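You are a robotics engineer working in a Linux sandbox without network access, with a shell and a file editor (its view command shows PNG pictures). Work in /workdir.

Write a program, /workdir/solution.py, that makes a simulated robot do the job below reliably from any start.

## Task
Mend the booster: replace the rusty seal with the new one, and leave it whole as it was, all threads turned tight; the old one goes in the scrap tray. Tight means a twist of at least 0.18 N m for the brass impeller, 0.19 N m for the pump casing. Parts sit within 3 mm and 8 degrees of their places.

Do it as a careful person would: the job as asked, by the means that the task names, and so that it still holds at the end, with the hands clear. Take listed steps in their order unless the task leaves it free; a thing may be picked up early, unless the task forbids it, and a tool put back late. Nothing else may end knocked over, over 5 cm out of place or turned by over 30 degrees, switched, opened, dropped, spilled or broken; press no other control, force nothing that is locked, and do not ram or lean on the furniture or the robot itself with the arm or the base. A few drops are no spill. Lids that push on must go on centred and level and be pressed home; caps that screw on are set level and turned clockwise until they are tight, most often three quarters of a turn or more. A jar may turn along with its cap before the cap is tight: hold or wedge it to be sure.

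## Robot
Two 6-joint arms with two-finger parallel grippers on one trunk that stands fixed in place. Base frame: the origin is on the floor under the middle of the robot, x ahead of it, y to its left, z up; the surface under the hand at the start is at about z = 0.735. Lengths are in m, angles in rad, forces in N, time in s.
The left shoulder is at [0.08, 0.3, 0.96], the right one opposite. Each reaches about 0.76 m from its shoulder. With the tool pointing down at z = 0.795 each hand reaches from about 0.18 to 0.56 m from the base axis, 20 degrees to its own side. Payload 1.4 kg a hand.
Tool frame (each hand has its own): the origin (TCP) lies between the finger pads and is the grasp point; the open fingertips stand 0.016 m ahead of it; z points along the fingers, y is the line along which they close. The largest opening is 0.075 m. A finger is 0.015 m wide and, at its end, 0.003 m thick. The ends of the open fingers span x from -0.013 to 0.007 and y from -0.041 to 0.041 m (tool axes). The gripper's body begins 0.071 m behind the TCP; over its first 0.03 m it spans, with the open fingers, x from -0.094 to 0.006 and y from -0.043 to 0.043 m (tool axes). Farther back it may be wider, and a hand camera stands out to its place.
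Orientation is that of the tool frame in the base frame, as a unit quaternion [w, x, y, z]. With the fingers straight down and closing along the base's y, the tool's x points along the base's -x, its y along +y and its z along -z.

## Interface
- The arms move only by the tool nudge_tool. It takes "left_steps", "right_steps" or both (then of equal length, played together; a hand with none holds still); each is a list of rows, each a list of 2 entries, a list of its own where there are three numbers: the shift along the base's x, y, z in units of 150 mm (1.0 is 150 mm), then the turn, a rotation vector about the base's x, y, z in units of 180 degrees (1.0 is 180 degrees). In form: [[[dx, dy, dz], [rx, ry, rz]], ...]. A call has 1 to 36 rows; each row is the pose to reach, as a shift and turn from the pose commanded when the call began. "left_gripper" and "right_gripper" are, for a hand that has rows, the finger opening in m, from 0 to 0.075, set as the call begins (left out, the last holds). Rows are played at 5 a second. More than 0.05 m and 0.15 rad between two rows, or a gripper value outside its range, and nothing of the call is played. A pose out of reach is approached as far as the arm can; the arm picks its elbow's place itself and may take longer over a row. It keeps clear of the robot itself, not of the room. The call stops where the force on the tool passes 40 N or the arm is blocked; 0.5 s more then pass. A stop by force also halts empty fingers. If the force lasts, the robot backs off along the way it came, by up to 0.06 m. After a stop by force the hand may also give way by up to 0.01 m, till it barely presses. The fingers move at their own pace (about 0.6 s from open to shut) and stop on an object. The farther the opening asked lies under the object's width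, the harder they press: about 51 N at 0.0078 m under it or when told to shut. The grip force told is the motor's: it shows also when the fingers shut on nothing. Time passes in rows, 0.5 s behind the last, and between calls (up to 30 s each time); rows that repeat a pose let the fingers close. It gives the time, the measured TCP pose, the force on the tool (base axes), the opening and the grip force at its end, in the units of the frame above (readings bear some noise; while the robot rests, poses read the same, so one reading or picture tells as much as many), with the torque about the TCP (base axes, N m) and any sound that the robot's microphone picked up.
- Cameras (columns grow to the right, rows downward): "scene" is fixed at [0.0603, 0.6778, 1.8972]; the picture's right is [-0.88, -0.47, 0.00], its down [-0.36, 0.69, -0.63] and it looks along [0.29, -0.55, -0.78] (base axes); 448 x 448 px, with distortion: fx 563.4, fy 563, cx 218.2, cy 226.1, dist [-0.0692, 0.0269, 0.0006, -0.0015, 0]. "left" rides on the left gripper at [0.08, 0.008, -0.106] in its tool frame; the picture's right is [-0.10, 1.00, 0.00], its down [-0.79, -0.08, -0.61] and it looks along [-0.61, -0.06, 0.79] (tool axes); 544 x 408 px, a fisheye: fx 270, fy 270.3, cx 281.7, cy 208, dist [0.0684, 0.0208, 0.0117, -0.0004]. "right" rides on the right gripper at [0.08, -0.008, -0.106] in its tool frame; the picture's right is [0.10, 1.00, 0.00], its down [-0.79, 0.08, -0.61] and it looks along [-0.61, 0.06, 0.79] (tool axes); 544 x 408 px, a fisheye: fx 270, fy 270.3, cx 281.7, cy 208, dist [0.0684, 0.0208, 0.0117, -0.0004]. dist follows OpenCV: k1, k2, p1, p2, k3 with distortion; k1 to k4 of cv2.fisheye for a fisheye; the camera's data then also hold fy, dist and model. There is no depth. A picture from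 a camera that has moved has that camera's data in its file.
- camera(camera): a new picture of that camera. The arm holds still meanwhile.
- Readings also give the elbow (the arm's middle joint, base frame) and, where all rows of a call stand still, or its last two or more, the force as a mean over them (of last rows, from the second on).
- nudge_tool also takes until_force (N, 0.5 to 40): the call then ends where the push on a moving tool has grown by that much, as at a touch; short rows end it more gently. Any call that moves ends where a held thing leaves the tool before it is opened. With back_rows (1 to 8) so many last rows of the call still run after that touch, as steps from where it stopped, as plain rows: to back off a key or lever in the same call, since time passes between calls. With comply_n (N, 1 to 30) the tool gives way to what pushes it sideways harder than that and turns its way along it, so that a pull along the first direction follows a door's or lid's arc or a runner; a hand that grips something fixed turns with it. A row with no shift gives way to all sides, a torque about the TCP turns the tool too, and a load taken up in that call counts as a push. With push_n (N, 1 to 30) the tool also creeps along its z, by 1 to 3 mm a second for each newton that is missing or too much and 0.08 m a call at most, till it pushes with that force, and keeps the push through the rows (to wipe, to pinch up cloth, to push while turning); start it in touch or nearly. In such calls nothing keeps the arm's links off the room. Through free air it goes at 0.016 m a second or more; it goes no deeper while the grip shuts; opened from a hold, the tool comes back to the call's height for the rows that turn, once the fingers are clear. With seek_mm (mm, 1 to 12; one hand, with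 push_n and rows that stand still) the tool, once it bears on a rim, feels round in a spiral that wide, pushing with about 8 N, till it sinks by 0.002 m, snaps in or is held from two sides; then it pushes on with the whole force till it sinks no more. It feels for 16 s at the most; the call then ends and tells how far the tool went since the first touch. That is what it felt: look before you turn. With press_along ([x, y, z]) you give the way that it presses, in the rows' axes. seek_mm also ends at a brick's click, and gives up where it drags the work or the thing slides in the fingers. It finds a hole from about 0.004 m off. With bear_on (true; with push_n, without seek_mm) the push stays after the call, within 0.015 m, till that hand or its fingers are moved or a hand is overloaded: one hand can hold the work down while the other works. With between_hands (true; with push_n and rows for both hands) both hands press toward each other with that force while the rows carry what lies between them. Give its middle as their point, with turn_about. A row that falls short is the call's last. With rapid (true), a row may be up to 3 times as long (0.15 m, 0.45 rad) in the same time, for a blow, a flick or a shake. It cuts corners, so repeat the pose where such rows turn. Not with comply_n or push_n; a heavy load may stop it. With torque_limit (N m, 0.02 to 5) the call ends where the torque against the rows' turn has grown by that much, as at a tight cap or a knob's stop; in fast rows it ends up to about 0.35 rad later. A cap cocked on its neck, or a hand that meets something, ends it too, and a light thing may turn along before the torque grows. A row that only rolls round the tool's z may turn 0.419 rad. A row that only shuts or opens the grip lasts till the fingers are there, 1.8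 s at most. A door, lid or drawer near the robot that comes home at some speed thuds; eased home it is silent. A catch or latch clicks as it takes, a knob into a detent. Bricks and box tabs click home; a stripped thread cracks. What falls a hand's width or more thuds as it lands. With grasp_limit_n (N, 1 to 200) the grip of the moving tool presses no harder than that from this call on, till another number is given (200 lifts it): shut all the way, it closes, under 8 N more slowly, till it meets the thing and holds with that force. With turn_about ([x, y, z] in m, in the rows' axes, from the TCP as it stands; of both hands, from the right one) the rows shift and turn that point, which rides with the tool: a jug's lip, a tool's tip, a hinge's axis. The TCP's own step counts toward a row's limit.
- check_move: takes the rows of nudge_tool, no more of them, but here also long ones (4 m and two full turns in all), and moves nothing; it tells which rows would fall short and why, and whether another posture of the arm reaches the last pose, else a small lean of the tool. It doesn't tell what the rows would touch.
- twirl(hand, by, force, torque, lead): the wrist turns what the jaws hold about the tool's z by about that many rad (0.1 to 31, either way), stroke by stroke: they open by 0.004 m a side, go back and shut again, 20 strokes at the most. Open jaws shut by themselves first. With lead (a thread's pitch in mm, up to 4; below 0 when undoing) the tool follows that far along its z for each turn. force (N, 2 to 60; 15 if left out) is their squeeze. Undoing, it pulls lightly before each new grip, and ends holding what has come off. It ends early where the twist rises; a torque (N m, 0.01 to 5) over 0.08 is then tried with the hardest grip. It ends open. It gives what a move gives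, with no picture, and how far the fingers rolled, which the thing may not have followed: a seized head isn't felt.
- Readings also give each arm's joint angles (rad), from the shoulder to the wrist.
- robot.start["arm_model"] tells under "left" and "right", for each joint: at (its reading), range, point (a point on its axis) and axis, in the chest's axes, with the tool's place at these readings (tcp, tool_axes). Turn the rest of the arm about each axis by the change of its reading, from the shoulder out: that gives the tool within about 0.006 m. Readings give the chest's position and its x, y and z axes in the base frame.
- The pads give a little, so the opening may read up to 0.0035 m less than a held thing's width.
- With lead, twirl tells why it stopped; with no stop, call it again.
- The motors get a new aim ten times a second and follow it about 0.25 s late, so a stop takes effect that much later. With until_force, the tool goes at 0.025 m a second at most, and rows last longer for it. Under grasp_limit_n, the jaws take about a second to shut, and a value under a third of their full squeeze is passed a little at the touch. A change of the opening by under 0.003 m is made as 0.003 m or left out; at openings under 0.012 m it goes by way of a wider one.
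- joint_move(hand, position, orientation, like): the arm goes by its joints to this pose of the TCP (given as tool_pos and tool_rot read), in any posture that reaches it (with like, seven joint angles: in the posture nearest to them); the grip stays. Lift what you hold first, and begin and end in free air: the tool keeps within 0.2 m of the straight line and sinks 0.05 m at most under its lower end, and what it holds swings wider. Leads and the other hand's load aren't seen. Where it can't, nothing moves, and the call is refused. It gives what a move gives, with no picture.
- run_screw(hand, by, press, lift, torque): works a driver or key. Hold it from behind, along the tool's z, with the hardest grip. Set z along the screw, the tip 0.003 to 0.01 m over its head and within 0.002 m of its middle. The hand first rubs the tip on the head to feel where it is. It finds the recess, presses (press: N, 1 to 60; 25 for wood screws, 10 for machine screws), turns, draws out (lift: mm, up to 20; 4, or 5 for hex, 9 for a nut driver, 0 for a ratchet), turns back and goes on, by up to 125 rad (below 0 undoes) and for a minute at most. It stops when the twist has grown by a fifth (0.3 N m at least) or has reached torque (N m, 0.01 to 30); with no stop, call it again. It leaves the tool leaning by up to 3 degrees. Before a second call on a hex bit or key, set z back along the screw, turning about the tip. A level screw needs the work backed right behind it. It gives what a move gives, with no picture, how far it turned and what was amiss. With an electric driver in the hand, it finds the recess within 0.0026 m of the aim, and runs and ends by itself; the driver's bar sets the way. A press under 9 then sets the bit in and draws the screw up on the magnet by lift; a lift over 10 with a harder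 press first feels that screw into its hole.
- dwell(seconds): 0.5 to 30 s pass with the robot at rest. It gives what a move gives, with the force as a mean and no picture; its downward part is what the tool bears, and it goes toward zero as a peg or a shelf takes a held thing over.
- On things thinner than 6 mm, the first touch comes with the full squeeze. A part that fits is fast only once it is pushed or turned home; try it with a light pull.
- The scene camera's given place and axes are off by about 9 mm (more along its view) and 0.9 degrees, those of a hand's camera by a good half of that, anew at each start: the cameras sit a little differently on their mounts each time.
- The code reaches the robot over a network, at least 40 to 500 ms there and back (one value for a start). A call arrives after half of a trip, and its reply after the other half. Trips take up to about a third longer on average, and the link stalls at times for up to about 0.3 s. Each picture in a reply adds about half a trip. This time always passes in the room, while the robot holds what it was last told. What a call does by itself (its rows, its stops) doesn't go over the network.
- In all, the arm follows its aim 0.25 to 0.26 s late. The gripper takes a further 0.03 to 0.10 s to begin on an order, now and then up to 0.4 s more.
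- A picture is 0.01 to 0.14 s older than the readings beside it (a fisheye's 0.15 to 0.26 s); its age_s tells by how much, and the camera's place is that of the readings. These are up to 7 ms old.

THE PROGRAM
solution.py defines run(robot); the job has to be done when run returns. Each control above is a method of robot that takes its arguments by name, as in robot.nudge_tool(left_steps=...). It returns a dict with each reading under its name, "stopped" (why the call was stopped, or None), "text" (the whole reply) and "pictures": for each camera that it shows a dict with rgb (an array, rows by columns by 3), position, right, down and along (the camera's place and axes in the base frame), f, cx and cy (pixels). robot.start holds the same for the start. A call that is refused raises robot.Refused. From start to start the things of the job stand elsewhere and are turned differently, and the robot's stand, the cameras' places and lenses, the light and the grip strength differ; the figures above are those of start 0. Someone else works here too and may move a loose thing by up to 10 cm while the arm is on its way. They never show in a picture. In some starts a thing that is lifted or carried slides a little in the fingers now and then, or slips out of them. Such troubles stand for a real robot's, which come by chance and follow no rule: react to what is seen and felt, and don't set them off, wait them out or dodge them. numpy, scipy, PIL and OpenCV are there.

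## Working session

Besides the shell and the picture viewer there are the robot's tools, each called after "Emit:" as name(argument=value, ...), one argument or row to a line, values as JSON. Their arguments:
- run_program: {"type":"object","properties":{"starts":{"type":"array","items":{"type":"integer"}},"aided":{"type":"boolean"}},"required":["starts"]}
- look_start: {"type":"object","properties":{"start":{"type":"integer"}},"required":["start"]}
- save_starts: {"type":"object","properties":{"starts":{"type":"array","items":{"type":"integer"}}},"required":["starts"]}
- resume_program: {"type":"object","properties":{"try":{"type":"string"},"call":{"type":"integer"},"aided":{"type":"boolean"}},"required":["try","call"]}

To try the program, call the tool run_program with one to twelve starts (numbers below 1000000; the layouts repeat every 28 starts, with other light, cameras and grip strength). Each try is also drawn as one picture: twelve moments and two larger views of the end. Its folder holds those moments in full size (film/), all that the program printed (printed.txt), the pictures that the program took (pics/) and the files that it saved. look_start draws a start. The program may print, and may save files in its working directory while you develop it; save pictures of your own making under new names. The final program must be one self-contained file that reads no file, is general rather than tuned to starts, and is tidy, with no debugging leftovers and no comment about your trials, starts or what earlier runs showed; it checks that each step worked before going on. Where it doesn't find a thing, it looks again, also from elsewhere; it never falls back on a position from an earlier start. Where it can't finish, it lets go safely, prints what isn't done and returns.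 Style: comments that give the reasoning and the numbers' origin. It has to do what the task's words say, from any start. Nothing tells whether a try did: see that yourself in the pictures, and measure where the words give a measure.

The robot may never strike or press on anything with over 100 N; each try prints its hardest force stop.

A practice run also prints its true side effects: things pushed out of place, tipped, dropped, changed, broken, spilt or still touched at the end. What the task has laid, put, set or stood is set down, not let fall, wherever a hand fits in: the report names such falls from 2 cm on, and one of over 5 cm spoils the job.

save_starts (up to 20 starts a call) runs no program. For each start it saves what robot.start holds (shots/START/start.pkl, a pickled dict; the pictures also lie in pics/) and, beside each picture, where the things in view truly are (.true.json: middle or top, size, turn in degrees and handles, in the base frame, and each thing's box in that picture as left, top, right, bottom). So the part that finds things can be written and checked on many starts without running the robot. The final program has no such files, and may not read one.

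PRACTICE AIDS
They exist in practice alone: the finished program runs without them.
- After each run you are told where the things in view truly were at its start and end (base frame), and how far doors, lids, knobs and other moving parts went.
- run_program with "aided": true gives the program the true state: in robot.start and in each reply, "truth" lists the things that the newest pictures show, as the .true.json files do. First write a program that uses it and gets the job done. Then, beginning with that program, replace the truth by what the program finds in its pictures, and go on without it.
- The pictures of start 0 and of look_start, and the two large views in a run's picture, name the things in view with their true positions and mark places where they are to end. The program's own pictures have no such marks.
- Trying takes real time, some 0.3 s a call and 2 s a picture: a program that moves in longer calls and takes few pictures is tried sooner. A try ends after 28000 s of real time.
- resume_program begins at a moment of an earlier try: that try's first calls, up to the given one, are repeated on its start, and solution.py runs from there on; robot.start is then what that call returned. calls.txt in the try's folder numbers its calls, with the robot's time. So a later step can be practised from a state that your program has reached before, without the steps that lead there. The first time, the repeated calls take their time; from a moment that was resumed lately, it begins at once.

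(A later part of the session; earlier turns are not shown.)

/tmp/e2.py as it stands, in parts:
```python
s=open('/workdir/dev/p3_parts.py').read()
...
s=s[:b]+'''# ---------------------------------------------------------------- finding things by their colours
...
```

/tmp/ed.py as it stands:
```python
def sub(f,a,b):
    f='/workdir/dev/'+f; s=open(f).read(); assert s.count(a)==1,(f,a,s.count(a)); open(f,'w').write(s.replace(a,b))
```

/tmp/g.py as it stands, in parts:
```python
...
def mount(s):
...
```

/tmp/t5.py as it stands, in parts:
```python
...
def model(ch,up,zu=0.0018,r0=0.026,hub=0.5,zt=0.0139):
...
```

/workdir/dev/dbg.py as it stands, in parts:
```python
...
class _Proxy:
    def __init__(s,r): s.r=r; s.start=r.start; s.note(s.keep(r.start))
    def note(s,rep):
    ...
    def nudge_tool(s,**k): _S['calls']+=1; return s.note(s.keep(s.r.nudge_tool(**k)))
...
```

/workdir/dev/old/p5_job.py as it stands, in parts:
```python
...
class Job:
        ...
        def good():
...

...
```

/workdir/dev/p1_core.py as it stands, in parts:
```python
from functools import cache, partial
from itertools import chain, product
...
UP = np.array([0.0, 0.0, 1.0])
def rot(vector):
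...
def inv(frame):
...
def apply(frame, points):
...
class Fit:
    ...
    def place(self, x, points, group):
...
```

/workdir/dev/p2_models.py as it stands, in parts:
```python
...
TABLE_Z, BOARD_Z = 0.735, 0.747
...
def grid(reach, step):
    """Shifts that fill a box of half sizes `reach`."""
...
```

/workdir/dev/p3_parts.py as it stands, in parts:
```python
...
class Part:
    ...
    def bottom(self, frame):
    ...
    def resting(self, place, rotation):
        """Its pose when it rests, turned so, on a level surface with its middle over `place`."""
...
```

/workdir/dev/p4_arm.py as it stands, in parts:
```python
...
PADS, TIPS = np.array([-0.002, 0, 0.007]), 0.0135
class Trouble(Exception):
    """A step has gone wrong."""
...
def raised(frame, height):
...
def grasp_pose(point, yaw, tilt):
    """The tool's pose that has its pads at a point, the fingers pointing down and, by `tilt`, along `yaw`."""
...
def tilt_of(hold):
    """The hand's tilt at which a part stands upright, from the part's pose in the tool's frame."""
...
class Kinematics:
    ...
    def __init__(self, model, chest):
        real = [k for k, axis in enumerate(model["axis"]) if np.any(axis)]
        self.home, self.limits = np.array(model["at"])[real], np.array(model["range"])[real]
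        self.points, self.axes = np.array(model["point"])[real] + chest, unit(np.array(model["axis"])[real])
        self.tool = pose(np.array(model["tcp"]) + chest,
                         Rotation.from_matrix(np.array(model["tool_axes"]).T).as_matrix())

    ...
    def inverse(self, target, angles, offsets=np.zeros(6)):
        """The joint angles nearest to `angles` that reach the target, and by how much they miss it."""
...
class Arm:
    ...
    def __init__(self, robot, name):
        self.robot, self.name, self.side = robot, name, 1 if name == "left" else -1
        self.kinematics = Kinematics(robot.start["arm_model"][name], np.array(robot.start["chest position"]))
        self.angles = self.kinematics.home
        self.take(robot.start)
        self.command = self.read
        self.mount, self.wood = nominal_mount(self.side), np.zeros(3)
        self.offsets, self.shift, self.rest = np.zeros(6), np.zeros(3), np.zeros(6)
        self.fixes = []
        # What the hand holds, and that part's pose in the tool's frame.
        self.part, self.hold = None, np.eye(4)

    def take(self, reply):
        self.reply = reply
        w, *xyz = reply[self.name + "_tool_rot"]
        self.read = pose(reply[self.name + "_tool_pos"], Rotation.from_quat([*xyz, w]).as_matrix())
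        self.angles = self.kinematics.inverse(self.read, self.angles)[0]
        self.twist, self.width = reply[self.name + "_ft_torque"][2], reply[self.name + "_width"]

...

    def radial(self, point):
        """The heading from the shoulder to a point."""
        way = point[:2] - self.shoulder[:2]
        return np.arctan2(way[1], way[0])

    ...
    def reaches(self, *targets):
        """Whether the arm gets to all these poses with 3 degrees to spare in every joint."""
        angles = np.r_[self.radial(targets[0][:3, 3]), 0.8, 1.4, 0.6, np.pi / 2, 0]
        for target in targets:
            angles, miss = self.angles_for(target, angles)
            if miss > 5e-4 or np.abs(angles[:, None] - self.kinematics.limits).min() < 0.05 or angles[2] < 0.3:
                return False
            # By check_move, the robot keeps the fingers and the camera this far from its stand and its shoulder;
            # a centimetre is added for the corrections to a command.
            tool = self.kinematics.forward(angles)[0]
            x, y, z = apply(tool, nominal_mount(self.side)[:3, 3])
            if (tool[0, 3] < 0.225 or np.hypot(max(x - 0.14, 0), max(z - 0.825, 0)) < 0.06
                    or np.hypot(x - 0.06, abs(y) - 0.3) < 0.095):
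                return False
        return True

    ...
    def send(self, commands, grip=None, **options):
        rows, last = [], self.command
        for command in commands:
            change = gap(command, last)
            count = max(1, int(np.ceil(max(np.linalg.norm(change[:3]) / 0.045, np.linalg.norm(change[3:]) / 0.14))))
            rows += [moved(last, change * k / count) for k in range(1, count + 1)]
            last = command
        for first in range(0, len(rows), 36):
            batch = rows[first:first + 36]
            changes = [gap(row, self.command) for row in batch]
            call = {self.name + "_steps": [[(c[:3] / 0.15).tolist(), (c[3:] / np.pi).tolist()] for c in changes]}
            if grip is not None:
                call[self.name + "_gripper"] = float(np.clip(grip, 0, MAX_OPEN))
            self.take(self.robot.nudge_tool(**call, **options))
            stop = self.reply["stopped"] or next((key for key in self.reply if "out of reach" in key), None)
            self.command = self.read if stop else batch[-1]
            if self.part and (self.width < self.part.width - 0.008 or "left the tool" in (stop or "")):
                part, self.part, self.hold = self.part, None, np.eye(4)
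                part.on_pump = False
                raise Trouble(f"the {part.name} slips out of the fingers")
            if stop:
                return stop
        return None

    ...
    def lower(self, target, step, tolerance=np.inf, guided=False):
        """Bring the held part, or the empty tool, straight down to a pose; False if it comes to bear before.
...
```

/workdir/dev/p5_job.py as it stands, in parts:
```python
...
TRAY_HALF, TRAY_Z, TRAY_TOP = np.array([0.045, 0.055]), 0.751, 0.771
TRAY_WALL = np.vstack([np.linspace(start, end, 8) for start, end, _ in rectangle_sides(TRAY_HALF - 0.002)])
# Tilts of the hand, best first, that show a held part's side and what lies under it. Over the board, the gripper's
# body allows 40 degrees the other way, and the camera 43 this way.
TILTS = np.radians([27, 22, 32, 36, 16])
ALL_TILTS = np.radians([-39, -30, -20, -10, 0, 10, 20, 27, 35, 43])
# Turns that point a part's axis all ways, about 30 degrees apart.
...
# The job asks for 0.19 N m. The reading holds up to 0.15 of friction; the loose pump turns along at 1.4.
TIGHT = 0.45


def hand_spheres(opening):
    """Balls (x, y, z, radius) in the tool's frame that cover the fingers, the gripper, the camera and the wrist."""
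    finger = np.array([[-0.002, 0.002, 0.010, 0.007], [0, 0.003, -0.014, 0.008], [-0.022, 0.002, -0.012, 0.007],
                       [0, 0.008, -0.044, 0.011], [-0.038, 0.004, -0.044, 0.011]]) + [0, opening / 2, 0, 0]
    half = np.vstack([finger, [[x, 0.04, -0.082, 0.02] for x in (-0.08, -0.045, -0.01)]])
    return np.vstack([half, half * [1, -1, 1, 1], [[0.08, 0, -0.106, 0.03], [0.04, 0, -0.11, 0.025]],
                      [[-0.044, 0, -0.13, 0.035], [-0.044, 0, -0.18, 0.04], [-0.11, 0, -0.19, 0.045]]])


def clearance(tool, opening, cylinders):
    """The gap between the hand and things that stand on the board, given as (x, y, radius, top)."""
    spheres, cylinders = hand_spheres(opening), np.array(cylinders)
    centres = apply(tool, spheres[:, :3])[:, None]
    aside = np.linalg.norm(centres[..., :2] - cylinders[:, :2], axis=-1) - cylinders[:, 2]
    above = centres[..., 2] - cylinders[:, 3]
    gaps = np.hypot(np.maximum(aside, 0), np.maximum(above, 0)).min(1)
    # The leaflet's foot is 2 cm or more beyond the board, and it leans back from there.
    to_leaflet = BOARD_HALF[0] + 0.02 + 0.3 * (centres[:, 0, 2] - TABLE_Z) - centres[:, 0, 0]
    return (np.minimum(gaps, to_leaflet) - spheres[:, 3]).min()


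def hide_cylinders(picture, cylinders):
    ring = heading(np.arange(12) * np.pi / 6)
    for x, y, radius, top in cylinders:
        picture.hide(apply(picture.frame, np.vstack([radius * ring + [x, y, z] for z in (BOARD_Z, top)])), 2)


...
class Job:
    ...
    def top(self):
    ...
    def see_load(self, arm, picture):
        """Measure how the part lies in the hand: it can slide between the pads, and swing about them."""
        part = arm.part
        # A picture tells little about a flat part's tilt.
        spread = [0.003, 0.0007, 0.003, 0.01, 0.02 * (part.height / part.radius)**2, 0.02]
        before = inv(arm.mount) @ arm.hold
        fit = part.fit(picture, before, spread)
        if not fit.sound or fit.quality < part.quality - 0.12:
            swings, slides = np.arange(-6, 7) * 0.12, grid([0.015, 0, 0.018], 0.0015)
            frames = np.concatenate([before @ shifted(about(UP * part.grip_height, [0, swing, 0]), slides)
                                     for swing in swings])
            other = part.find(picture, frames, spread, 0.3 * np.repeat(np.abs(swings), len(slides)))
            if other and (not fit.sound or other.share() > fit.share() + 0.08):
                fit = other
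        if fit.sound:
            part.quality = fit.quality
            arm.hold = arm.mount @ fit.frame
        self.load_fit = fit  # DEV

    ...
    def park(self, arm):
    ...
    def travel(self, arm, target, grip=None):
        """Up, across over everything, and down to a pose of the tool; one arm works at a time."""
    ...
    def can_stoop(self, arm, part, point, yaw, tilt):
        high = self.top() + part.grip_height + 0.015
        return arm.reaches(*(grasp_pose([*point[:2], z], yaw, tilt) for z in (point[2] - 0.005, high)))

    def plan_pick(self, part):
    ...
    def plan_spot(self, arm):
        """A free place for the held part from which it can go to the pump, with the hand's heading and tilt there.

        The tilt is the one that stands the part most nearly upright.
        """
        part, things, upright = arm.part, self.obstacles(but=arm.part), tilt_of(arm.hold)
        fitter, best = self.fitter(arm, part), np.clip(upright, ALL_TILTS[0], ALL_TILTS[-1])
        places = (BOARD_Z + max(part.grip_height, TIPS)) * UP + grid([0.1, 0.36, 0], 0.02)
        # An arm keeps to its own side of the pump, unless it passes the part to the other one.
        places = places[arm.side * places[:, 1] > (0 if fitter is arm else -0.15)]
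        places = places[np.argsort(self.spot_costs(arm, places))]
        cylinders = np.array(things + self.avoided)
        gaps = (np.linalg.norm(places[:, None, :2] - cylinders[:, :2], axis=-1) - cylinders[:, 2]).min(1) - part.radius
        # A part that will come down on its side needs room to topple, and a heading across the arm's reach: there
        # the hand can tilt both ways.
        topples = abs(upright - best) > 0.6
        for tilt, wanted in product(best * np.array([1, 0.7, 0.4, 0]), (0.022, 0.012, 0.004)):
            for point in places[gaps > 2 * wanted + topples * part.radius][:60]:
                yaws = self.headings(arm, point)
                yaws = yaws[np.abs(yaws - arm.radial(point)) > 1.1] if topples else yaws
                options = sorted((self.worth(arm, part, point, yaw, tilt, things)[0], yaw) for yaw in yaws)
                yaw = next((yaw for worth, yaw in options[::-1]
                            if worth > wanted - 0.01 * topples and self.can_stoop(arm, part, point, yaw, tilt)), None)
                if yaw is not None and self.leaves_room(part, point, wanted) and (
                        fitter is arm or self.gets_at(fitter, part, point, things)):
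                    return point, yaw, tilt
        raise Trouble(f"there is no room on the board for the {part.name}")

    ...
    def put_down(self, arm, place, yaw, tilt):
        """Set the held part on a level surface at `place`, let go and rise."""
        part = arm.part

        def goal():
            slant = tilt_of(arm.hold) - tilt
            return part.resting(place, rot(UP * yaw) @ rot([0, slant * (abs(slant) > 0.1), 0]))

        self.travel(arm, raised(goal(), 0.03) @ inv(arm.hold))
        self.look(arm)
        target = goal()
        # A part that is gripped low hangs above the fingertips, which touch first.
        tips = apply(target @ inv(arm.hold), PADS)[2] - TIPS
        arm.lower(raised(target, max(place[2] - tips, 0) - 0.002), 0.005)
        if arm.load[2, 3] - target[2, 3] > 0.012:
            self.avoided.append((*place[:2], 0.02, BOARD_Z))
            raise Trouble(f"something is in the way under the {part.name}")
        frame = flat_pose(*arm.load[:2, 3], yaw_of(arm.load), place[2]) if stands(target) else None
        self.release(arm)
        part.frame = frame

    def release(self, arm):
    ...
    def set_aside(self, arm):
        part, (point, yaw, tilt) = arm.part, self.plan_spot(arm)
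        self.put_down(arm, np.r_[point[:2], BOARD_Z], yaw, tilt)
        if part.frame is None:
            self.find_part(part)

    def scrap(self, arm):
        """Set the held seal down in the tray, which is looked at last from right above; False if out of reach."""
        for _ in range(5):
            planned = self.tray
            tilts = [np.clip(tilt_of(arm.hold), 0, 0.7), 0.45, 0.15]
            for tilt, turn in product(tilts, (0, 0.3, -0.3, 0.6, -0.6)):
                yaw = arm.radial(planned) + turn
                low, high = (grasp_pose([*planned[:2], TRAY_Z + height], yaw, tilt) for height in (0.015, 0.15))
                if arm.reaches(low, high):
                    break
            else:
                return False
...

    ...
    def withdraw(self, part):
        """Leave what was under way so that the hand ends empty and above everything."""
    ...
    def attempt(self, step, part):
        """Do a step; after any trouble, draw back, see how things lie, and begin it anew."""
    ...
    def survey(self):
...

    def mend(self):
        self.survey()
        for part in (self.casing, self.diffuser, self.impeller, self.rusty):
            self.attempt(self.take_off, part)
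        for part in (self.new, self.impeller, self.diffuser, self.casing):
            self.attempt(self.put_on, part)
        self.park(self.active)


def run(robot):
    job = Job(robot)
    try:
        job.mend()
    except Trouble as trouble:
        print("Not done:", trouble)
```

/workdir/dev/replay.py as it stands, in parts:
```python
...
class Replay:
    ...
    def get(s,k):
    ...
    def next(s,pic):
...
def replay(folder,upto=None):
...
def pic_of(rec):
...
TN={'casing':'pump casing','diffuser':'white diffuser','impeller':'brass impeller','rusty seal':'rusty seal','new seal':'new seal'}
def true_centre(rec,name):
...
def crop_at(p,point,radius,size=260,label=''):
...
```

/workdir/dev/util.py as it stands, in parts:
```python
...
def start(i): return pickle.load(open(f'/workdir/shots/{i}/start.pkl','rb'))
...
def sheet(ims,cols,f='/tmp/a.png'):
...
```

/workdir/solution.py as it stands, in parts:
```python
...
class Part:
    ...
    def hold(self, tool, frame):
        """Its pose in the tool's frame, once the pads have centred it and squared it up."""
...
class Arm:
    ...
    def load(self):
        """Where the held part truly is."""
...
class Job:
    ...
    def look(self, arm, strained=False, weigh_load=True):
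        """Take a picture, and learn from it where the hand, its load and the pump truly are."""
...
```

```bash
cd /workdir; cat >> dev/replay.py <<'E'
def harvest_full(folder):
    """like harvest, but with the run's whole file (saboteur too)"""
    import tempfile,io,contextlib
    ns={}; exec(compile(open(folder+'/solution.py').read(),folder,'exec'),ns)
    if '_exp' in ns: return []
    r=Replay(folder); out=[]; J=ns['Job']; look=J.look
    def spy(j,arm,*a,**k):
        try: return look(j,arm,*a,**k)
        finally:
            if r.k in r.files:
                out.append(dict(k=r.k,arm=arm.name,side=arm.side,mount=arm.mount.copy(),wood=arm.wood.copy(),width=arm.width,part=arm.part and arm.part.name,folder=folder,
                  tool=arm.tool,hold=arm.hold.copy(),pump=j.pump.copy(),tray=j.tray,truth=dict(ns['_T']),seen=[t['name'] for t in r.reps[r.k].get('truth') or []],file=r.files[r.k],data=r.reps[r.k]['pictures'][arm.name],
                  parts=[{k:v for k,v in vars(p).items() if k in('frame','on_pump','undone','quality','handled','misses')} for p in j.parts]))
    J.look=spy; cwd=os.getcwd(); os.chdir(tempfile.mkdtemp())
    try:
        with contextlib.redirect_stdout(io.StringIO()): ns['run'](r)
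    except Done: pass
    os.chdir(cwd); print(folder,r.k,len(r.reps),len(out),flush=True); return out
def all_looks(pattern):
    out=[]
    for f in sorted(glob.glob(f'/workdir/runs/{pattern}')):
        if not os.path.exists(f+'/replies.pkl'): continue
        if not os.path.exists(f+'/looks2.pkl'): pickle.dump(harvest_full(f),open(f+'/looks2.pkl','wb'))
        out+=pickle.load(open(f+'/looks2.pkl','rb'))
    return out
E
cat > /tmp/h.py <<'E'
exec(open('/workdir/dev/env.py').read()); exec(open('/workdir/dev/replay.py').read())
all_looks(sys.argv[1])
E
(OMP_NUM_THREADS=1 OPENBLAS_NUM_THREADS=1 python /tmp/h.py '032*' > /tmp/h1.txt 2>&1 &) ; (OMP_NUM_THREADS=1 OPENBLAS_NUM_THREADS=1 python /tmp/h.py '03[01]*' > /tmp/h2.txt 2>&1 &) ; sleep 240; cat /tmp/h1.txt /tmp/h2.txt
```

```text
/workdir/runs/030_start0 116 117 22
/workdir/runs/030_start1 201 202 38
/workdir/runs/030_start2 303 304 48
/workdir/runs/030_start3 227 228 41
/workdir/runs/030_start4 327 328 56
```

```bash
cd /workdir; cat > /tmp/e1.py <<'E'
exec(open('/tmp/ed.py').read())
sub('p4_arm.py','''        real = [k for k, axis in enumerate(model["axis"]) if np.any(axis)]
        self.home''','''        self.real = real = [k for k, axis in enumerate(model["axis"]) if np.any(axis)]
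        self.home''')
sub('p4_arm.py','''        self.angles = self.kinematics.home
        self.take(robot.start)''','''        self.take(robot.start)''')
sub('p4_arm.py','''        self.angles = self.kinematics.inverse(self.read, self.angles)[0]
        self.twist''','''        # The joints' readings are rounded; the tool's pose gives them more finely.
        self.angles = self.kinematics.inverse(self.read, np.array(reply[self.name + "_joint angles"])[self.kinematics.real])[0]
        self.twist''')
sub('p4_arm.py','''        """Whether the arm gets to all these poses with 3 degrees to spare in every joint."""''','''        """Whether the arm gets to all these poses with 3 degrees to spare in every joint.

        Its elbow is straight at 0.24 rad; near there the joints' friction reads as a great force.
        """''')
sub('p4_arm.py','angles[2] < 0.3:','angles[2] < 0.65:')
sub('p4_arm.py','''            self.take(self.robot.nudge_tool(**call, **options))
''','''            try:
                self.take(self.robot.nudge_tool(**call, **options))
            except self.robot.Refused as refusal:
                raise Trouble(f"the robot refuses a move: {refusal}") from refusal
''')
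sub('dbg.py',"s.r=r; s.start=r.start;","s.r=r; s.Refused=getattr(r,'Refused',KeyError); s.start=r.start;")
E
python /tmp/e1.py; python /tmp/plan.py 2>&1 | cut -c1-250; cat /tmp/h1.txt /tmp/h2.txt
```

```text
0 [0.432 0.   ] r t27 w132 | [-0.1 -0.3] 0 -0 | [-0.06 -0.18] 1 -0 | [-0.1 -0.1] -14 -0 | rusty True | l 18 t27 r26  | r -48 t36 r22  | r 1 t27 r25  | r 0 t27 r79  1s
1 [ 0.432 -0.05 ] r t27 w132 | [-0.1 -0.3] -1 -0 | [-0.1  -0.18] -14 -0 | [ 0.1  -0.12] -4 -0 | rusty True | l 2 t27 r28  | r -4 t27 r31  | r -14 t27 r27  | r -1 t27 r84  1s
2 [0.382 0.05 ] l t27 w132 | [-0.08  0.32] -5 -0 | [0.   0.22] 5 -0 | [0.08 0.14] 15 -0 | rusty True | l 66 t16 r16  | l 4 t22 r24  | l 5 t27 r26  | l -5 t27 r58  1s
3 [0.432 0.05 ] l t27 w132 | [0.06 0.3 ] 5 -0 | [-0.1  0.3] 1 -0 | [0.04 0.16] 1 -0 | rusty True | l 3 t27 r27  | l 1 t27 r42  | l 1 t27 r76  | l 5 t27 r63  1s
4 [0.432 0.   ] r t27 w132 | [-0.1 -0.3] -0 -0 | [-0.06 -0.18] 1 -0 | [-0.1 -0.1] -14 -0 | rusty True | l -14 t27 r61  | r -48 t36 r22  | r 1 t27 r25  | r -0 t27 r79  1s
5 [ 0.432 -0.1  ] r t27 w132 | [-0.1 -0.3] -2 -0 | [-0.1  -0.18] -4 -0 | [ 0.1  -0.12] 2 -0 | rusty True | l 3 t27 r29  | r 2 t27 r31  | r -4 t27 r27  | r -2 t27 r90  1s
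6 [ 0.382 -0.05 ] r t27 w132 | [-0.08 -0.32] 5 -0 | [-0.08 -0.18] 18 -0 | [ 0.1  -0.12] -17 -0 | rusty True | l -94 t27 r22  | r 5 t22 r28  | r 6 t22 r39  | r 5 t27 r58  1s
7 [0.432 0.   ] r t27 w132 | [-0.1 -0.3] -0 -0 | [-0.06 -0.18] 1 -0 | [-0.1 -0.1] -14 -0 | rusty True | l -3 t27 r50  | r -48 t36 r22  | r 1 t27 r25  | r -0 t27 r79  1s
8 [ 0.332 -0.1  ] r t27 w132 | [-0.04 -0.32] -6 -0 | [-0.04 -0.22] -51 -0 | [ 0.1  -0.12] -1 -0 | rusty True | l -4 t27 r27  | r -1 t27 r26  | r -51 t27 r24  | r -6 t27 r51  1s
9 [0.482 0.05 ] l t27 w132 | [-0.1  0.3] 2 -0 | [0.   0.22] 15 -0 | [0.08 0.14] 12 -0 | rusty True | l 1 t27 r38  | l 1 t22 r24  | l 15 t27 r26  | l 2 t27 r84  1s
10 [ 0.432 -0.1  ] r t27 w132 | [-0.1 -0.3] -2 -0 | [-0.1  -0.18] -4 -0 | [ 0.1  -0.12] 2 -0 | rusty True | l 3 t27 r69  | r 2 t27 r31  | r -4 t27 r27  | r -2 t27 r90  1s
11 [ 0.432 -0.05 ] r t27 w132 | [-0.1 -0.3] -1 -0 | [-0.1  -0.18] -14 -0 | [ 0.1  -0.12] -4 -0 | rusty True | l 2 t27 r66  | r -4 t27 r31  | r -14 t27 r27  | r -1 t27 r84  0s
12 [0.482 0.1  ] l t27 w132 | [-0.1  0.3] 5 -0 | [0.   0.22] 9 -0 | [0.08 0.14] 7 -0 | rusty True | l -3 t27 r43  | l 7 t27 r26  | l 9 t27 r26  | l 5 t27 r90  1s
13 [0.432 0.   ] r t27 w132 | [-0.1 -0.3] 0 -0 | [-0.06 -0.18] 1 -0 | [-0.1 -0.1] -14 -0 | rusty True | l -8 t27 r51  | r -48 t36 r22  | r 1 t27 r25  | r 0 t27 r79  1s
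14 [ 0.382 -0.05 ] r t27 w132 | [-0.08 -0.32] 5 -0 | [-0.08 -0.18] 18 -0 | [ 0.1  -0.12] -17 -0 | rusty True | l 14 t27 r25  | r 5 t22 r28  | r 6 t22 r39  | r 5 t27 r58  1s
15 [0.482 0.05 ] l t27 w132 | [-0.08  0.32] -0 -0 | [0.06 0.28] 19 -0 | [0.06 0.14] 2 -0 | rusty True | l 5 t27 r28  | l 2 t27 r28  | l 19 t27 r26  | l -0 t27 r58  1s
16 [0.382 0.05 ] l t27 w132 | [0.08 0.32] 1 -0 | [0.08 0.2 ] 7 -0 | [-0.06  0.26] -13 -0 | rusty True | l 5 t27 r42  | l -2 t22 r39  | l 7 t27 r27  | l 1 t27 r52  1s
17 [0.382 0.05 ] l t27 w132 | [0.1 0.3] 4 -0 | [0.08 0.18] -1 -0 | [-0.06  0.26] -13 -0 | rusty True | l -1 t27 r24  | l -2 t22 r39  | l -1 t27 r27  | l 4 t27 r77  1s
18 [0.382 0.05 ] l t27 w132 | [0.08 0.32] 1 -0 | [0.   0.22] 5 -0 | [0.08 0.14] 15 -0 | rusty True | l -9 t27 r17  | l 4 t22 r24  | l 5 t27 r45  | l 1 t27 r52  1s
19 [ 0.432 -0.05 ] r t27 w132 | [-0.1 -0.3] -1 -0 | [-0.1  -0.18] -14 -0 | [ 0.1  -0.12] -4 -0 | rusty True | l -1 t27 r52  | r -4 t27 r31  | r -14 t27 r27  | r -1 t27 r84  1s
20 [0.382 0.05 ] l t27 w132 | [0.08 0.32] 1 -0 | [0.   0.22] 5 -0 | [0.08 0.14] 15 -0 | rusty True | l -44 t27 r39  | l 4 t22 r24  | l 5 t27 r45  | l 1 t27 r52  1s
21 [ 0.382 -0.05 ] r t27 w132 | [-0.08 -0.32] 5 -0 | [-0.08 -0.18] 18 -0 | [ 0.1  -0.12] -17 -0 | rusty True | l -35 t27 r46  | r 5 t22 r28  | r 6 t22 r39  | r 5 t27 r58  1s
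22 [0.432 0.   ] r t27 w132 | [-0.1 -0.3] -0 -0 | [-0.06 -0.18] 1 -0 | [-0.1 -0.1] -14 -0 | rusty True | l 52 t27 r27  | r -48 t36 r22  | r 1 t27 r25  | r -0 t27 r79  1s
23 [0.382 0.1  ] l t27 w132 | [-0.1  0.3] 21 -0 | [0.1 0.2] 0 -0 | [0.1  0.32] 18 -0 | rusty True | l 3 t27 r48  | l 7 t22 r25  | l 0 t27 r58  | l 21 t27 r104  1s
24 [ 0.482 -0.1  ] r t27 w132 | [-0.1 -0.3] -5 -0 | [-0.1  -0.18] -4 -0 | [ 0.1  -0.12] 3 -0 | rusty True | l 4 t32 r27  | r 3 t27 r31  | r -4 t27 r27  | r -5 t27 r90  1s
25 [ 0.432 -0.1  ] r t27 w132 | [-0.1 -0.3] -2 -0 | [-0.1  -0.18] -4 -0 | [ 0.1  -0.12] 2 -0 | rusty True | l -0 t27 r37  | r 2 t27 r31  | r -4 t27 r27  | r -2 t27 r90  1s
26 [0.382 0.05 ] l t27 w132 | [0.08 0.32] 1 -0 | [0.08 0.2 ] 7 -0 | [-0.02  0.24] 2 -0 | rusty True | l -11 t27 r24  | l 2 t27 r42  | l 7 t27 r27  | l 1 t27 r52  1s
27 [ 0.432 -0.05 ] r t27 w132 | [-0.1 -0.3] -1 -0 | [-0.1  -0.18] -14 -0 | [ 0.1  -0.12] -4 -0 | rusty True | l -58 t27 r17  | r -4 t27 r31  | r -14 t27 r27  | r -1 t27 r84  0s
/workdir/runs/030_start0 116 117 22
/workdir/runs/030_start1 201 202 38
/workdir/runs/030_start2 303 304 48
/workdir/runs/030_start3 227 228 41
/workdir/runs/030_start4 327 328 56
/workdir/runs/030_start5 311 312 53
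```

```bash
cd /workdir; cat > /tmp/e2.py <<'E'
exec(open('/tmp/ed.py').read())
f='p5_job.py'
sub(f,'''# Tilts of the hand, best first, that show a held part's side and what lies under it. Over the board, the gripper's
# body allows 40 degrees the other way, and the camera 43 this way.
TILTS = np.radians([27, 22, 32, 36, 16])
ALL_TILTS = np.radians([-39, -30, -20, -10, 0, 10, 20, 27, 35, 43])''','''# Tilts of the hand, best first, that show a held part's side and what lies under it; and those for a toppled part.
TILTS = np.radians([27, 22, 32, 36, 16])
ALL_TILTS = np.radians([-50, -46, -39, -30, -20, -10, 0, 10, 20, 27, 35, 43, 47, 50])''')
sub(f,'''def hand_spheres(opening):
    """Balls (x, y, z, radius) in the tool's frame that cover the fingers, the gripper, the camera and the wrist."""
    finger = np.array([[-0.002, 0.002, 0.010, 0.007], [0, 0.003, -0.014, 0.008], [-0.022, 0.002, -0.012, 0.007],
                       [0, 0.008, -0.044, 0.011], [-0.038, 0.004, -0.044, 0.011]]) + [0, opening / 2, 0, 0]
    half = np.vstack([finger, [[x, 0.04, -0.082, 0.02] for x in (-0.08, -0.045, -0.01)]])
    return np.vstack([half, half * [1, -1, 1, 1], [[0.08, 0, -0.106, 0.03], [0.04, 0, -0.11, 0.025]],
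                      [[-0.044, 0, -0.13, 0.035], [-0.044, 0, -0.18, 0.04], [-0.11, 0, -0.19, 0.045]]])


def clearance(tool, opening, cylinders):
    """The gap between the hand and things that stand on the board, given as (x, y, radius, top)."""
    spheres, cylinders = hand_spheres(opening), np.array(cylinders)
''','''def clearance(tool, opening, cylinders):
    """The gap between the hand and things that stand on the board, given as (x, y, radius, top)."""
    finger, cylinders = FINGER_BALLS + [0, opening / 2, 0, 0], np.array(cylinders)
    spheres = np.vstack([finger, finger * [1, -1, 1, 1], BODY_BALLS])
''')
sub(f,'''TIGHT = 0.45

''','''TIGHT = 0.45
# Balls (x, y, z, radius) in the tool's frame that cover a shut finger; and the gripper's body, camera and wrist.
FINGER_BALLS = np.array([[-0.002, 0.002, 0.010, 0.007], [0, 0.003, -0.014, 0.008], [-0.022, 0.002, -0.012, 0.007],
                         [0, 0.008, -0.044, 0.011], [-0.038, 0.004, -0.044, 0.011]])
BODY_BALLS = np.array([[x, y, -0.082, 0.02] for x in (-0.08, -0.045, -0.01) for y in (-0.04, 0.04)]
                      + [[0.08, 0, -0.106, 0.03], [0.04, 0, -0.11, 0.025]]
                      + [[-0.044, 0, -0.13, 0.035], [-0.044, 0, -0.18, 0.04], [-0.11, 0, -0.19, 0.045]])

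''')
sub(f,'''        high = self.top() + part.grip_height + 0.015
        return arm.reaches(*(grasp_pose([*point[:2], z], yaw, tilt) for z in (point[2] - 0.005, high)))
''','''        """Whether the hand gets down to a point from above, its body and camera staying well off the board."""
        low, high = (grasp_pose([*point[:2], z], yaw, tilt) for z in (point[2], self.top() + part.grip_height + 0.015))
        return ((apply(low, BODY_BALLS[:, :3])[:, 2] - BODY_BALLS[:, 3]).min() > BOARD_Z + 0.009
                and arm.reaches(raised(low, -0.005), high))
''')
sub(f,'''        places = (BOARD_Z + max(part.grip_height, TIPS)) * UP + grid([0.1, 0.36, 0], 0.02)
''','''        places = BOARD_Z * UP + grid([0.1, 0.36, 0], 0.02)
''')
sub(f,'''        for tilt, wanted in product(best * np.array([1, 0.7, 0.4, 0]), (0.022, 0.012, 0.004)):
            for point in places[gaps > 2 * wanted + topples * part.radius][:60]:
''','''        for tilt, wanted in product(best * np.array([1, 0.92, 0.8, 0.6, 0.3, 0]), (0.022, 0.012, 0.004)):
            height = max(apply(arm.resting(0 * UP, 0, tilt) @ inv(arm.hold), PADS)[2], TIPS)
            if not stays_off_board(grasp_pose((BOARD_Z + height) * UP, 0, tilt)):
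                continue
            for point in places[gaps > 2 * wanted + topples * part.radius][:60] + height * UP:
''')
sub(f,'''        """Whether the hand gets down to a point from above, its body and camera staying well off the board."""
''','')
sub(f,'''        return ((apply(low, BODY_BALLS[:, :3])[:, 2] - BODY_BALLS[:, 3]).min() > BOARD_Z + 0.009
                and arm.reaches(raised(low, -0.005), high))
''','''        return stays_off_board(low) and arm.reaches(raised(low, -0.005), high)
''')
sub(f,'''def hide_cylinders(''','''def stays_off_board(tool):
    return (apply(tool, BODY_BALLS[:, :3])[:, 2] - BODY_BALLS[:, 3]).min() > BOARD_Z + 0.009


def hide_cylinders(''')
sub('p4_arm.py','''    def radial(self, point):''','''    def resting(self, place, yaw, tilt):
        """The held part's pose when it is set down on a place, the hand having this heading and tilt."""
        slant = tilt_of(self.hold) - tilt
        return self.part.resting(place, rot(UP * yaw) @ rot([0, slant * (abs(slant) > 0.1), 0]))

    def radial(self, point):''')
sub(f,'''        part = arm.part

        def goal():
            slant = tilt_of(arm.hold) - tilt
            return part.resting(place, rot(UP * yaw) @ rot([0, slant * (abs(slant) > 0.1), 0]))

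        self.travel(arm, raised(goal(), 0.03) @ inv(arm.hold))
        self.look(arm)
        target = goal()
''','''        part = arm.part
        # The readings can be 2 cm off in a posture that is new, so the first look is taken above everything.
        for height in (self.top() + 0.015 - place[2], 0.03):
            self.travel(arm, raised(arm.resting(place, yaw, tilt), height) @ inv(arm.hold))
            self.look(arm)
        target = arm.resting(place, yaw, tilt)
''')
sub(f,'''            self.avoided.append((*place[:2], 0.02, BOARD_Z))
''','')
sub(f,'''        self.put_down(arm, np.r_[point[:2], BOARD_Z], yaw, tilt)
        if part.frame is None:''','''        # Should this go wrong, the next try takes another place.
        self.avoided.append((*point[:2], 0.02, BOARD_Z))
        self.put_down(arm, np.r_[point[:2], BOARD_Z], yaw, tilt)
        self.avoided.pop()
        if part.frame is None:''')
sub(f,'tilts = [np.clip(tilt_of(arm.hold), 0, 0.7), 0.45, 0.15]','tilts = [np.clip(tilt_of(arm.hold), 0, 0.7), 0.45, 0.7, 0.15]')
E
python /tmp/e2.py; cat > /tmp/a.py <<'E'
exec(open('/workdir/dev/env.py').read())
class R:
    def __init__(s,st): s.start=st
j=Job(R(start(0)))
a=j.right
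for y in (-.45,-.35,-.25,-.15,-.05):
    out=''
    for x in np.arange(.25,.68,.03):
        ok=[t for t in (.47,.7,.15) if any(a.reaches(*(grasp_pose([x,y,TRAY_Z+h],a.radial(np.array([x,y]))+turn,t) for h in (.015,.15))) for turn in (0,.3,-.3,.6,-.6))]
        out+=f' {x:.2f}:{ok[0] if ok else "--"}'
    print(y,out)
E
python /tmp/a.py; cat /tmp/h1.txt /tmp/h2.txt
```

```text
-0.45  0.25:0.47 0.28:0.47 0.31:0.47 0.34:0.47 0.37:0.47 0.40:0.47 0.43:0.47 0.46:0.47 0.49:0.47 0.52:0.47 0.55:0.47 0.58:0.47 0.61:0.7 0.64:0.7 0.67:--
-0.35  0.25:-- 0.28:0.15 0.31:0.47 0.34:0.47 0.37:0.47 0.40:0.47 0.43:0.47 0.46:0.47 0.49:0.47 0.52:0.47 0.55:0.47 0.58:0.47 0.61:0.47 0.64:0.7 0.67:0.7
-0.25  0.25:0.15 0.28:0.47 0.31:0.47 0.34:0.47 0.37:0.47 0.40:0.47 0.43:0.47 0.46:0.47 0.49:0.47 0.52:0.47 0.55:0.47 0.58:0.47 0.61:0.47 0.64:0.7 0.67:0.7
-0.15  0.25:0.47 0.28:0.47 0.31:0.47 0.34:0.47 0.37:0.47 0.40:0.47 0.43:0.47 0.46:0.47 0.49:0.47 0.52:0.47 0.55:0.47 0.58:0.47 0.61:0.7 0.64:0.7 0.67:--
-0.05  0.25:0.47 0.28:0.47 0.31:0.47 0.34:0.47 0.37:0.47 0.40:0.47 0.43:0.47 0.46:0.47 0.49:0.47 0.52:0.47 0.55:0.47 0.58:0.7 0.61:0.7 0.64:-- 0.67:--
/workdir/runs/030_start0 116 117 22
/workdir/runs/030_start1 201 202 38
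/workdir/runs/030_start2 303 304 48
/workdir/runs/030_start3 227 228 41
/workdir/runs/030_start4 327 328 56
/workdir/runs/030_start5 311 312 53
```

```bash
cd /workdir; ps aux | grep h.py | head; ls -la runs/03*/looks2.pkl; tail -3 runs/031_start0/printed.txt | cut -c1-200;  tail -1 runs/032_start10/printed.txt
```

```text
agent     8423  0.0  0.0   4320  2640 ?        S    15:12   0:00 grep h.py
-rw-r--r-- 1 agent agent  54297 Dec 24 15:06 runs/030_start0/looks2.pkl
-rw-r--r-- 1 agent agent  98065 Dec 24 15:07 runs/030_start1/looks2.pkl
-rw-r--r-- 1 agent agent 128866 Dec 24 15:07 runs/030_start2/looks2.pkl
-rw-r--r-- 1 agent agent 106034 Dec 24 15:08 runs/030_start3/looks2.pkl
-rw-r--r-- 1 agent agent 151171 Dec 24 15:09 runs/030_start4/looks2.pkl
-rw-r--r-- 1 agent agent 144037 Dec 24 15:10 runs/030_start5/looks2.pkl
340 DROP new seal [-41.4 195.6 845.8] row 7 of 11
363 DROP new seal [-45.5 196.3 786.6] row 3 of 11
calls 720 pics 105 t 1457.1 cpu 130
calls 589 pics 150 t 1730.2 cpu 678
```

```bash
sleep 570; cat /tmp/h1.txt /tmp/h2.txt
```

```text
/workdir/runs/032_start10 589 590 148
/workdir/runs/030_start0 116 117 22
/workdir/runs/030_start1 201 202 38
/workdir/runs/030_start2 303 304 48
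/workdir/runs/030_start3 227 228 41
/workdir/runs/030_start4 327 328 56
/workdir/runs/030_start5 311 312 53
/workdir/runs/031_start0 720 721 103
/workdir/runs/031_start1 774 775 110
```

```bash
cd /workdir; cat > /tmp/e3.py <<'E'
exec(open('/tmp/ed.py').read())
f='p5_job.py'
sub(f,'''    def mend(self):
        self.survey()
        for part in (self.casing, self.diffuser, self.impeller, self.rusty):
            self.attempt(self.take_off, part)
        for part in (self.new, self.impeller, self.diffuser, self.casing):
            self.attempt(self.put_on, part)
        self.park(self.active)


def run(robot):
    job = Job(robot)
    try:
        job.mend()
    except Trouble as trouble:
        print("Not done:", trouble)
''','''    def give_up(self, part):
        """Leave a step for good. A part for which no place is found is set down on whatever is under it."""
        for _ in range(3):
            with suppress(Trouble):
                return self.withdraw(part)
        with suppress(Trouble):
            arm = self.active
            if arm.part:
                arm.lower(raised(arm.load, TABLE_Z - part.bottom(arm.load)), 0.005)
                self.release(arm)


def run(robot):
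    job = Job(robot)
    steps = {f"take off the {part.name}": (job.take_off, part) for part in (job.casing, job.diffuser, job.impeller)}
    steps["scrap the rusty seal"] = job.take_off, job.rusty
    steps |= {f"fit the {part.name}": (job.put_on, part) for part in (job.new, job.impeller, job.diffuser, job.casing)}
    try:
        job.survey()
        for name, (step, part) in list(steps.items()):
            try:
                job.attempt(step, part)
                del steps[name]
            except Trouble:
                job.give_up(part)
                # Once the old seal is out, the pump can be mended wherever that seal has got to.
                if part is not job.rusty or part.on_pump:
                    raise
    except Trouble as trouble:
        print(f"Stopped: {trouble}.")
    with suppress(Trouble):
        if job.active:
            job.park(job.active)
    print(f"Not done: {'; '.join(steps)}." if steps else "The seal is replaced and both threads are tight.")
''')
sub('p1_core.py','from functools','from contextlib import suppress\nfrom functools')
E
python /tmp/e3.py; sleep 560; cat /tmp/h1.txt /tmp/h2.txt | cut -d/ -f4
```

```text
032_start10 589 590 148
032_start11 942 943 178
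032_start6 264 265 72
030_start0 116 117 22
030_start1 201 202 38
030_start2 303 304 48
030_start3 227 228 41
030_start4 327 328 56
030_start5 311 312 53
031_start0 720 721 103
031_start1 774 775 110
```

```bash
cd /workdir; cat > /tmp/a.py <<'E'
exec(open('/workdir/dev/env.py').read()); exec(open('/workdir/dev/replay.py').read())
import collections
C=collections.Counter()
for f in sorted(glob.glob('runs/03*/looks2.pkl')):
    for r in pickle.load(open(f,'rb')):
        for n,m in TN.items():
            if m in r['seen'] and r['part']!=n and 'seal repair kit board' in r['truth']:
                t=r['truth'][m]
                if t['tilt']>5: C[(f[5:-11],n,t['tilt'],tuple((true_centre(r,n)*1000).round(-1).astype(int).tolist()[:2]),int(t['centre'][2]*1000))]+=1
for k,v in C.items():
    if v>1: print(k,v)
E
python /tmp/a.py
```

```text
('030_start1', 'diffuser', 20, (-50, -160), 833) 9
('030_start2', 'impeller', 162, (10, 70), 760) 11
('030_start3', 'casing', 90, (50, 260), 787) 7
('030_start3', 'casing', 90, (60, 260), 787) 2
('030_start3', 'diffuser', 126, (-340, 210), 33) 4
('030_start3', 'diffuser', 127, (-340, 210), 33) 7
('030_start5', 'rusty seal', 15, (10, -20), 854) 12
('031_start0', 'rusty seal', 16, (10, -20), 855) 5
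('031_start0', 'rusty seal', 49, (-10, -20), 855) 5
('031_start1', 'impeller', 54, (-10, -10), 866) 5
('032_start10', 'diffuser', 180, (-90, -70), 771) 14
('032_start10', 'diffuser', 90, (-60, -170), 778) 106
('032_start10', 'impeller', 180, (20, -120), 754) 9
('032_start10', 'impeller', 180, (40, -110), 754) 84
('032_start10', 'rusty seal', 16, (10, -20), 854) 5
('032_start10', 'rusty seal', 20, (20, -10), 856) 5
('032_start11', 'casing', 90, (-130, -170), 787) 6
('032_start11', 'casing', 90, (-80, -260), 787) 57
('032_start11', 'diffuser', 180, (-80, -90), 771) 11
('032_start11', 'diffuser', 90, (-100, -110), 778) 141
('032_start11', 'impeller', 159, (40, -70), 761) 6
('032_start11', 'impeller', 180, (-10, -130), 754) 78
('032_start11', 'rusty seal', 16, (10, -20), 855) 5
('032_start11', 'rusty seal', 68, (20, -10), 856) 9
('032_start11', 'casing', 90, (-80, -250), 787) 101
('032_start11', 'new seal', 90, (-80, 40), 760) 25
('032_start11', 'impeller', 180, (0, -130), 754) 22
('032_start11', 'impeller', 180, (0, -140), 754) 8
('032_start6', 'casing', 90, (-160, -200), 787) 6
('032_start6', 'diffuser', 90, (-130, -240), 778) 41
```

```bash
cd /workdir; cat > /tmp/ds.py <<'E'
exec(open('/workdir/dev/env.py').read()); exec(open('/workdir/dev/replay.py').read())
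ALL_L=[r for f in sorted(glob.glob('/workdir/runs/03*/looks2.pkl')) for r in pickle.load(open(f,'rb'))]
def cases(name,lo,hi):
    out=[]
    for r in ALL_L:
        m=TN[name]
        if m in r['seen'] and r['part']!=name and 'seal repair kit board' in r['truth'] and lo<=r['truth'][m]['tilt']<=hi and r['truth'][m]['centre'][2]>.7: out.append(r)
    return out
class R0:
    def __init__(s,st): s.start=st
def job_of(r):
    j=Job(R0(start(0))); j.pump=r['pump']; j.tray=r['tray']
    for p,d in zip(j.parts,r['parts']): vars(p).update(d)
    return j
def part_of(j,name): return next(p for p in j.parts if p.name==name)
E
cat > /tmp/a.py <<'E'
exec(open('/tmp/ds.py').read())
ims=[]
for name,n in(('impeller',12),('diffuser',6)):
    L=[r for r in cases(name,150,180) if np.linalg.norm(true_centre(r,name)-(r['tool']@r['mount'])[:3,3])<.3]
    for r in L[::max(1,len(L)//n)][:n]:
        p=pic_of(r); ims.append(crop_at(p,true_centre(r,name),.04,200,f"{r['folder'][-7:]} {r['k']} t{r['truth'][TN[name]]['tilt']}")[0])
sheet(ims,6)
E
python /tmp/a.py
```

```text
(no output)
```

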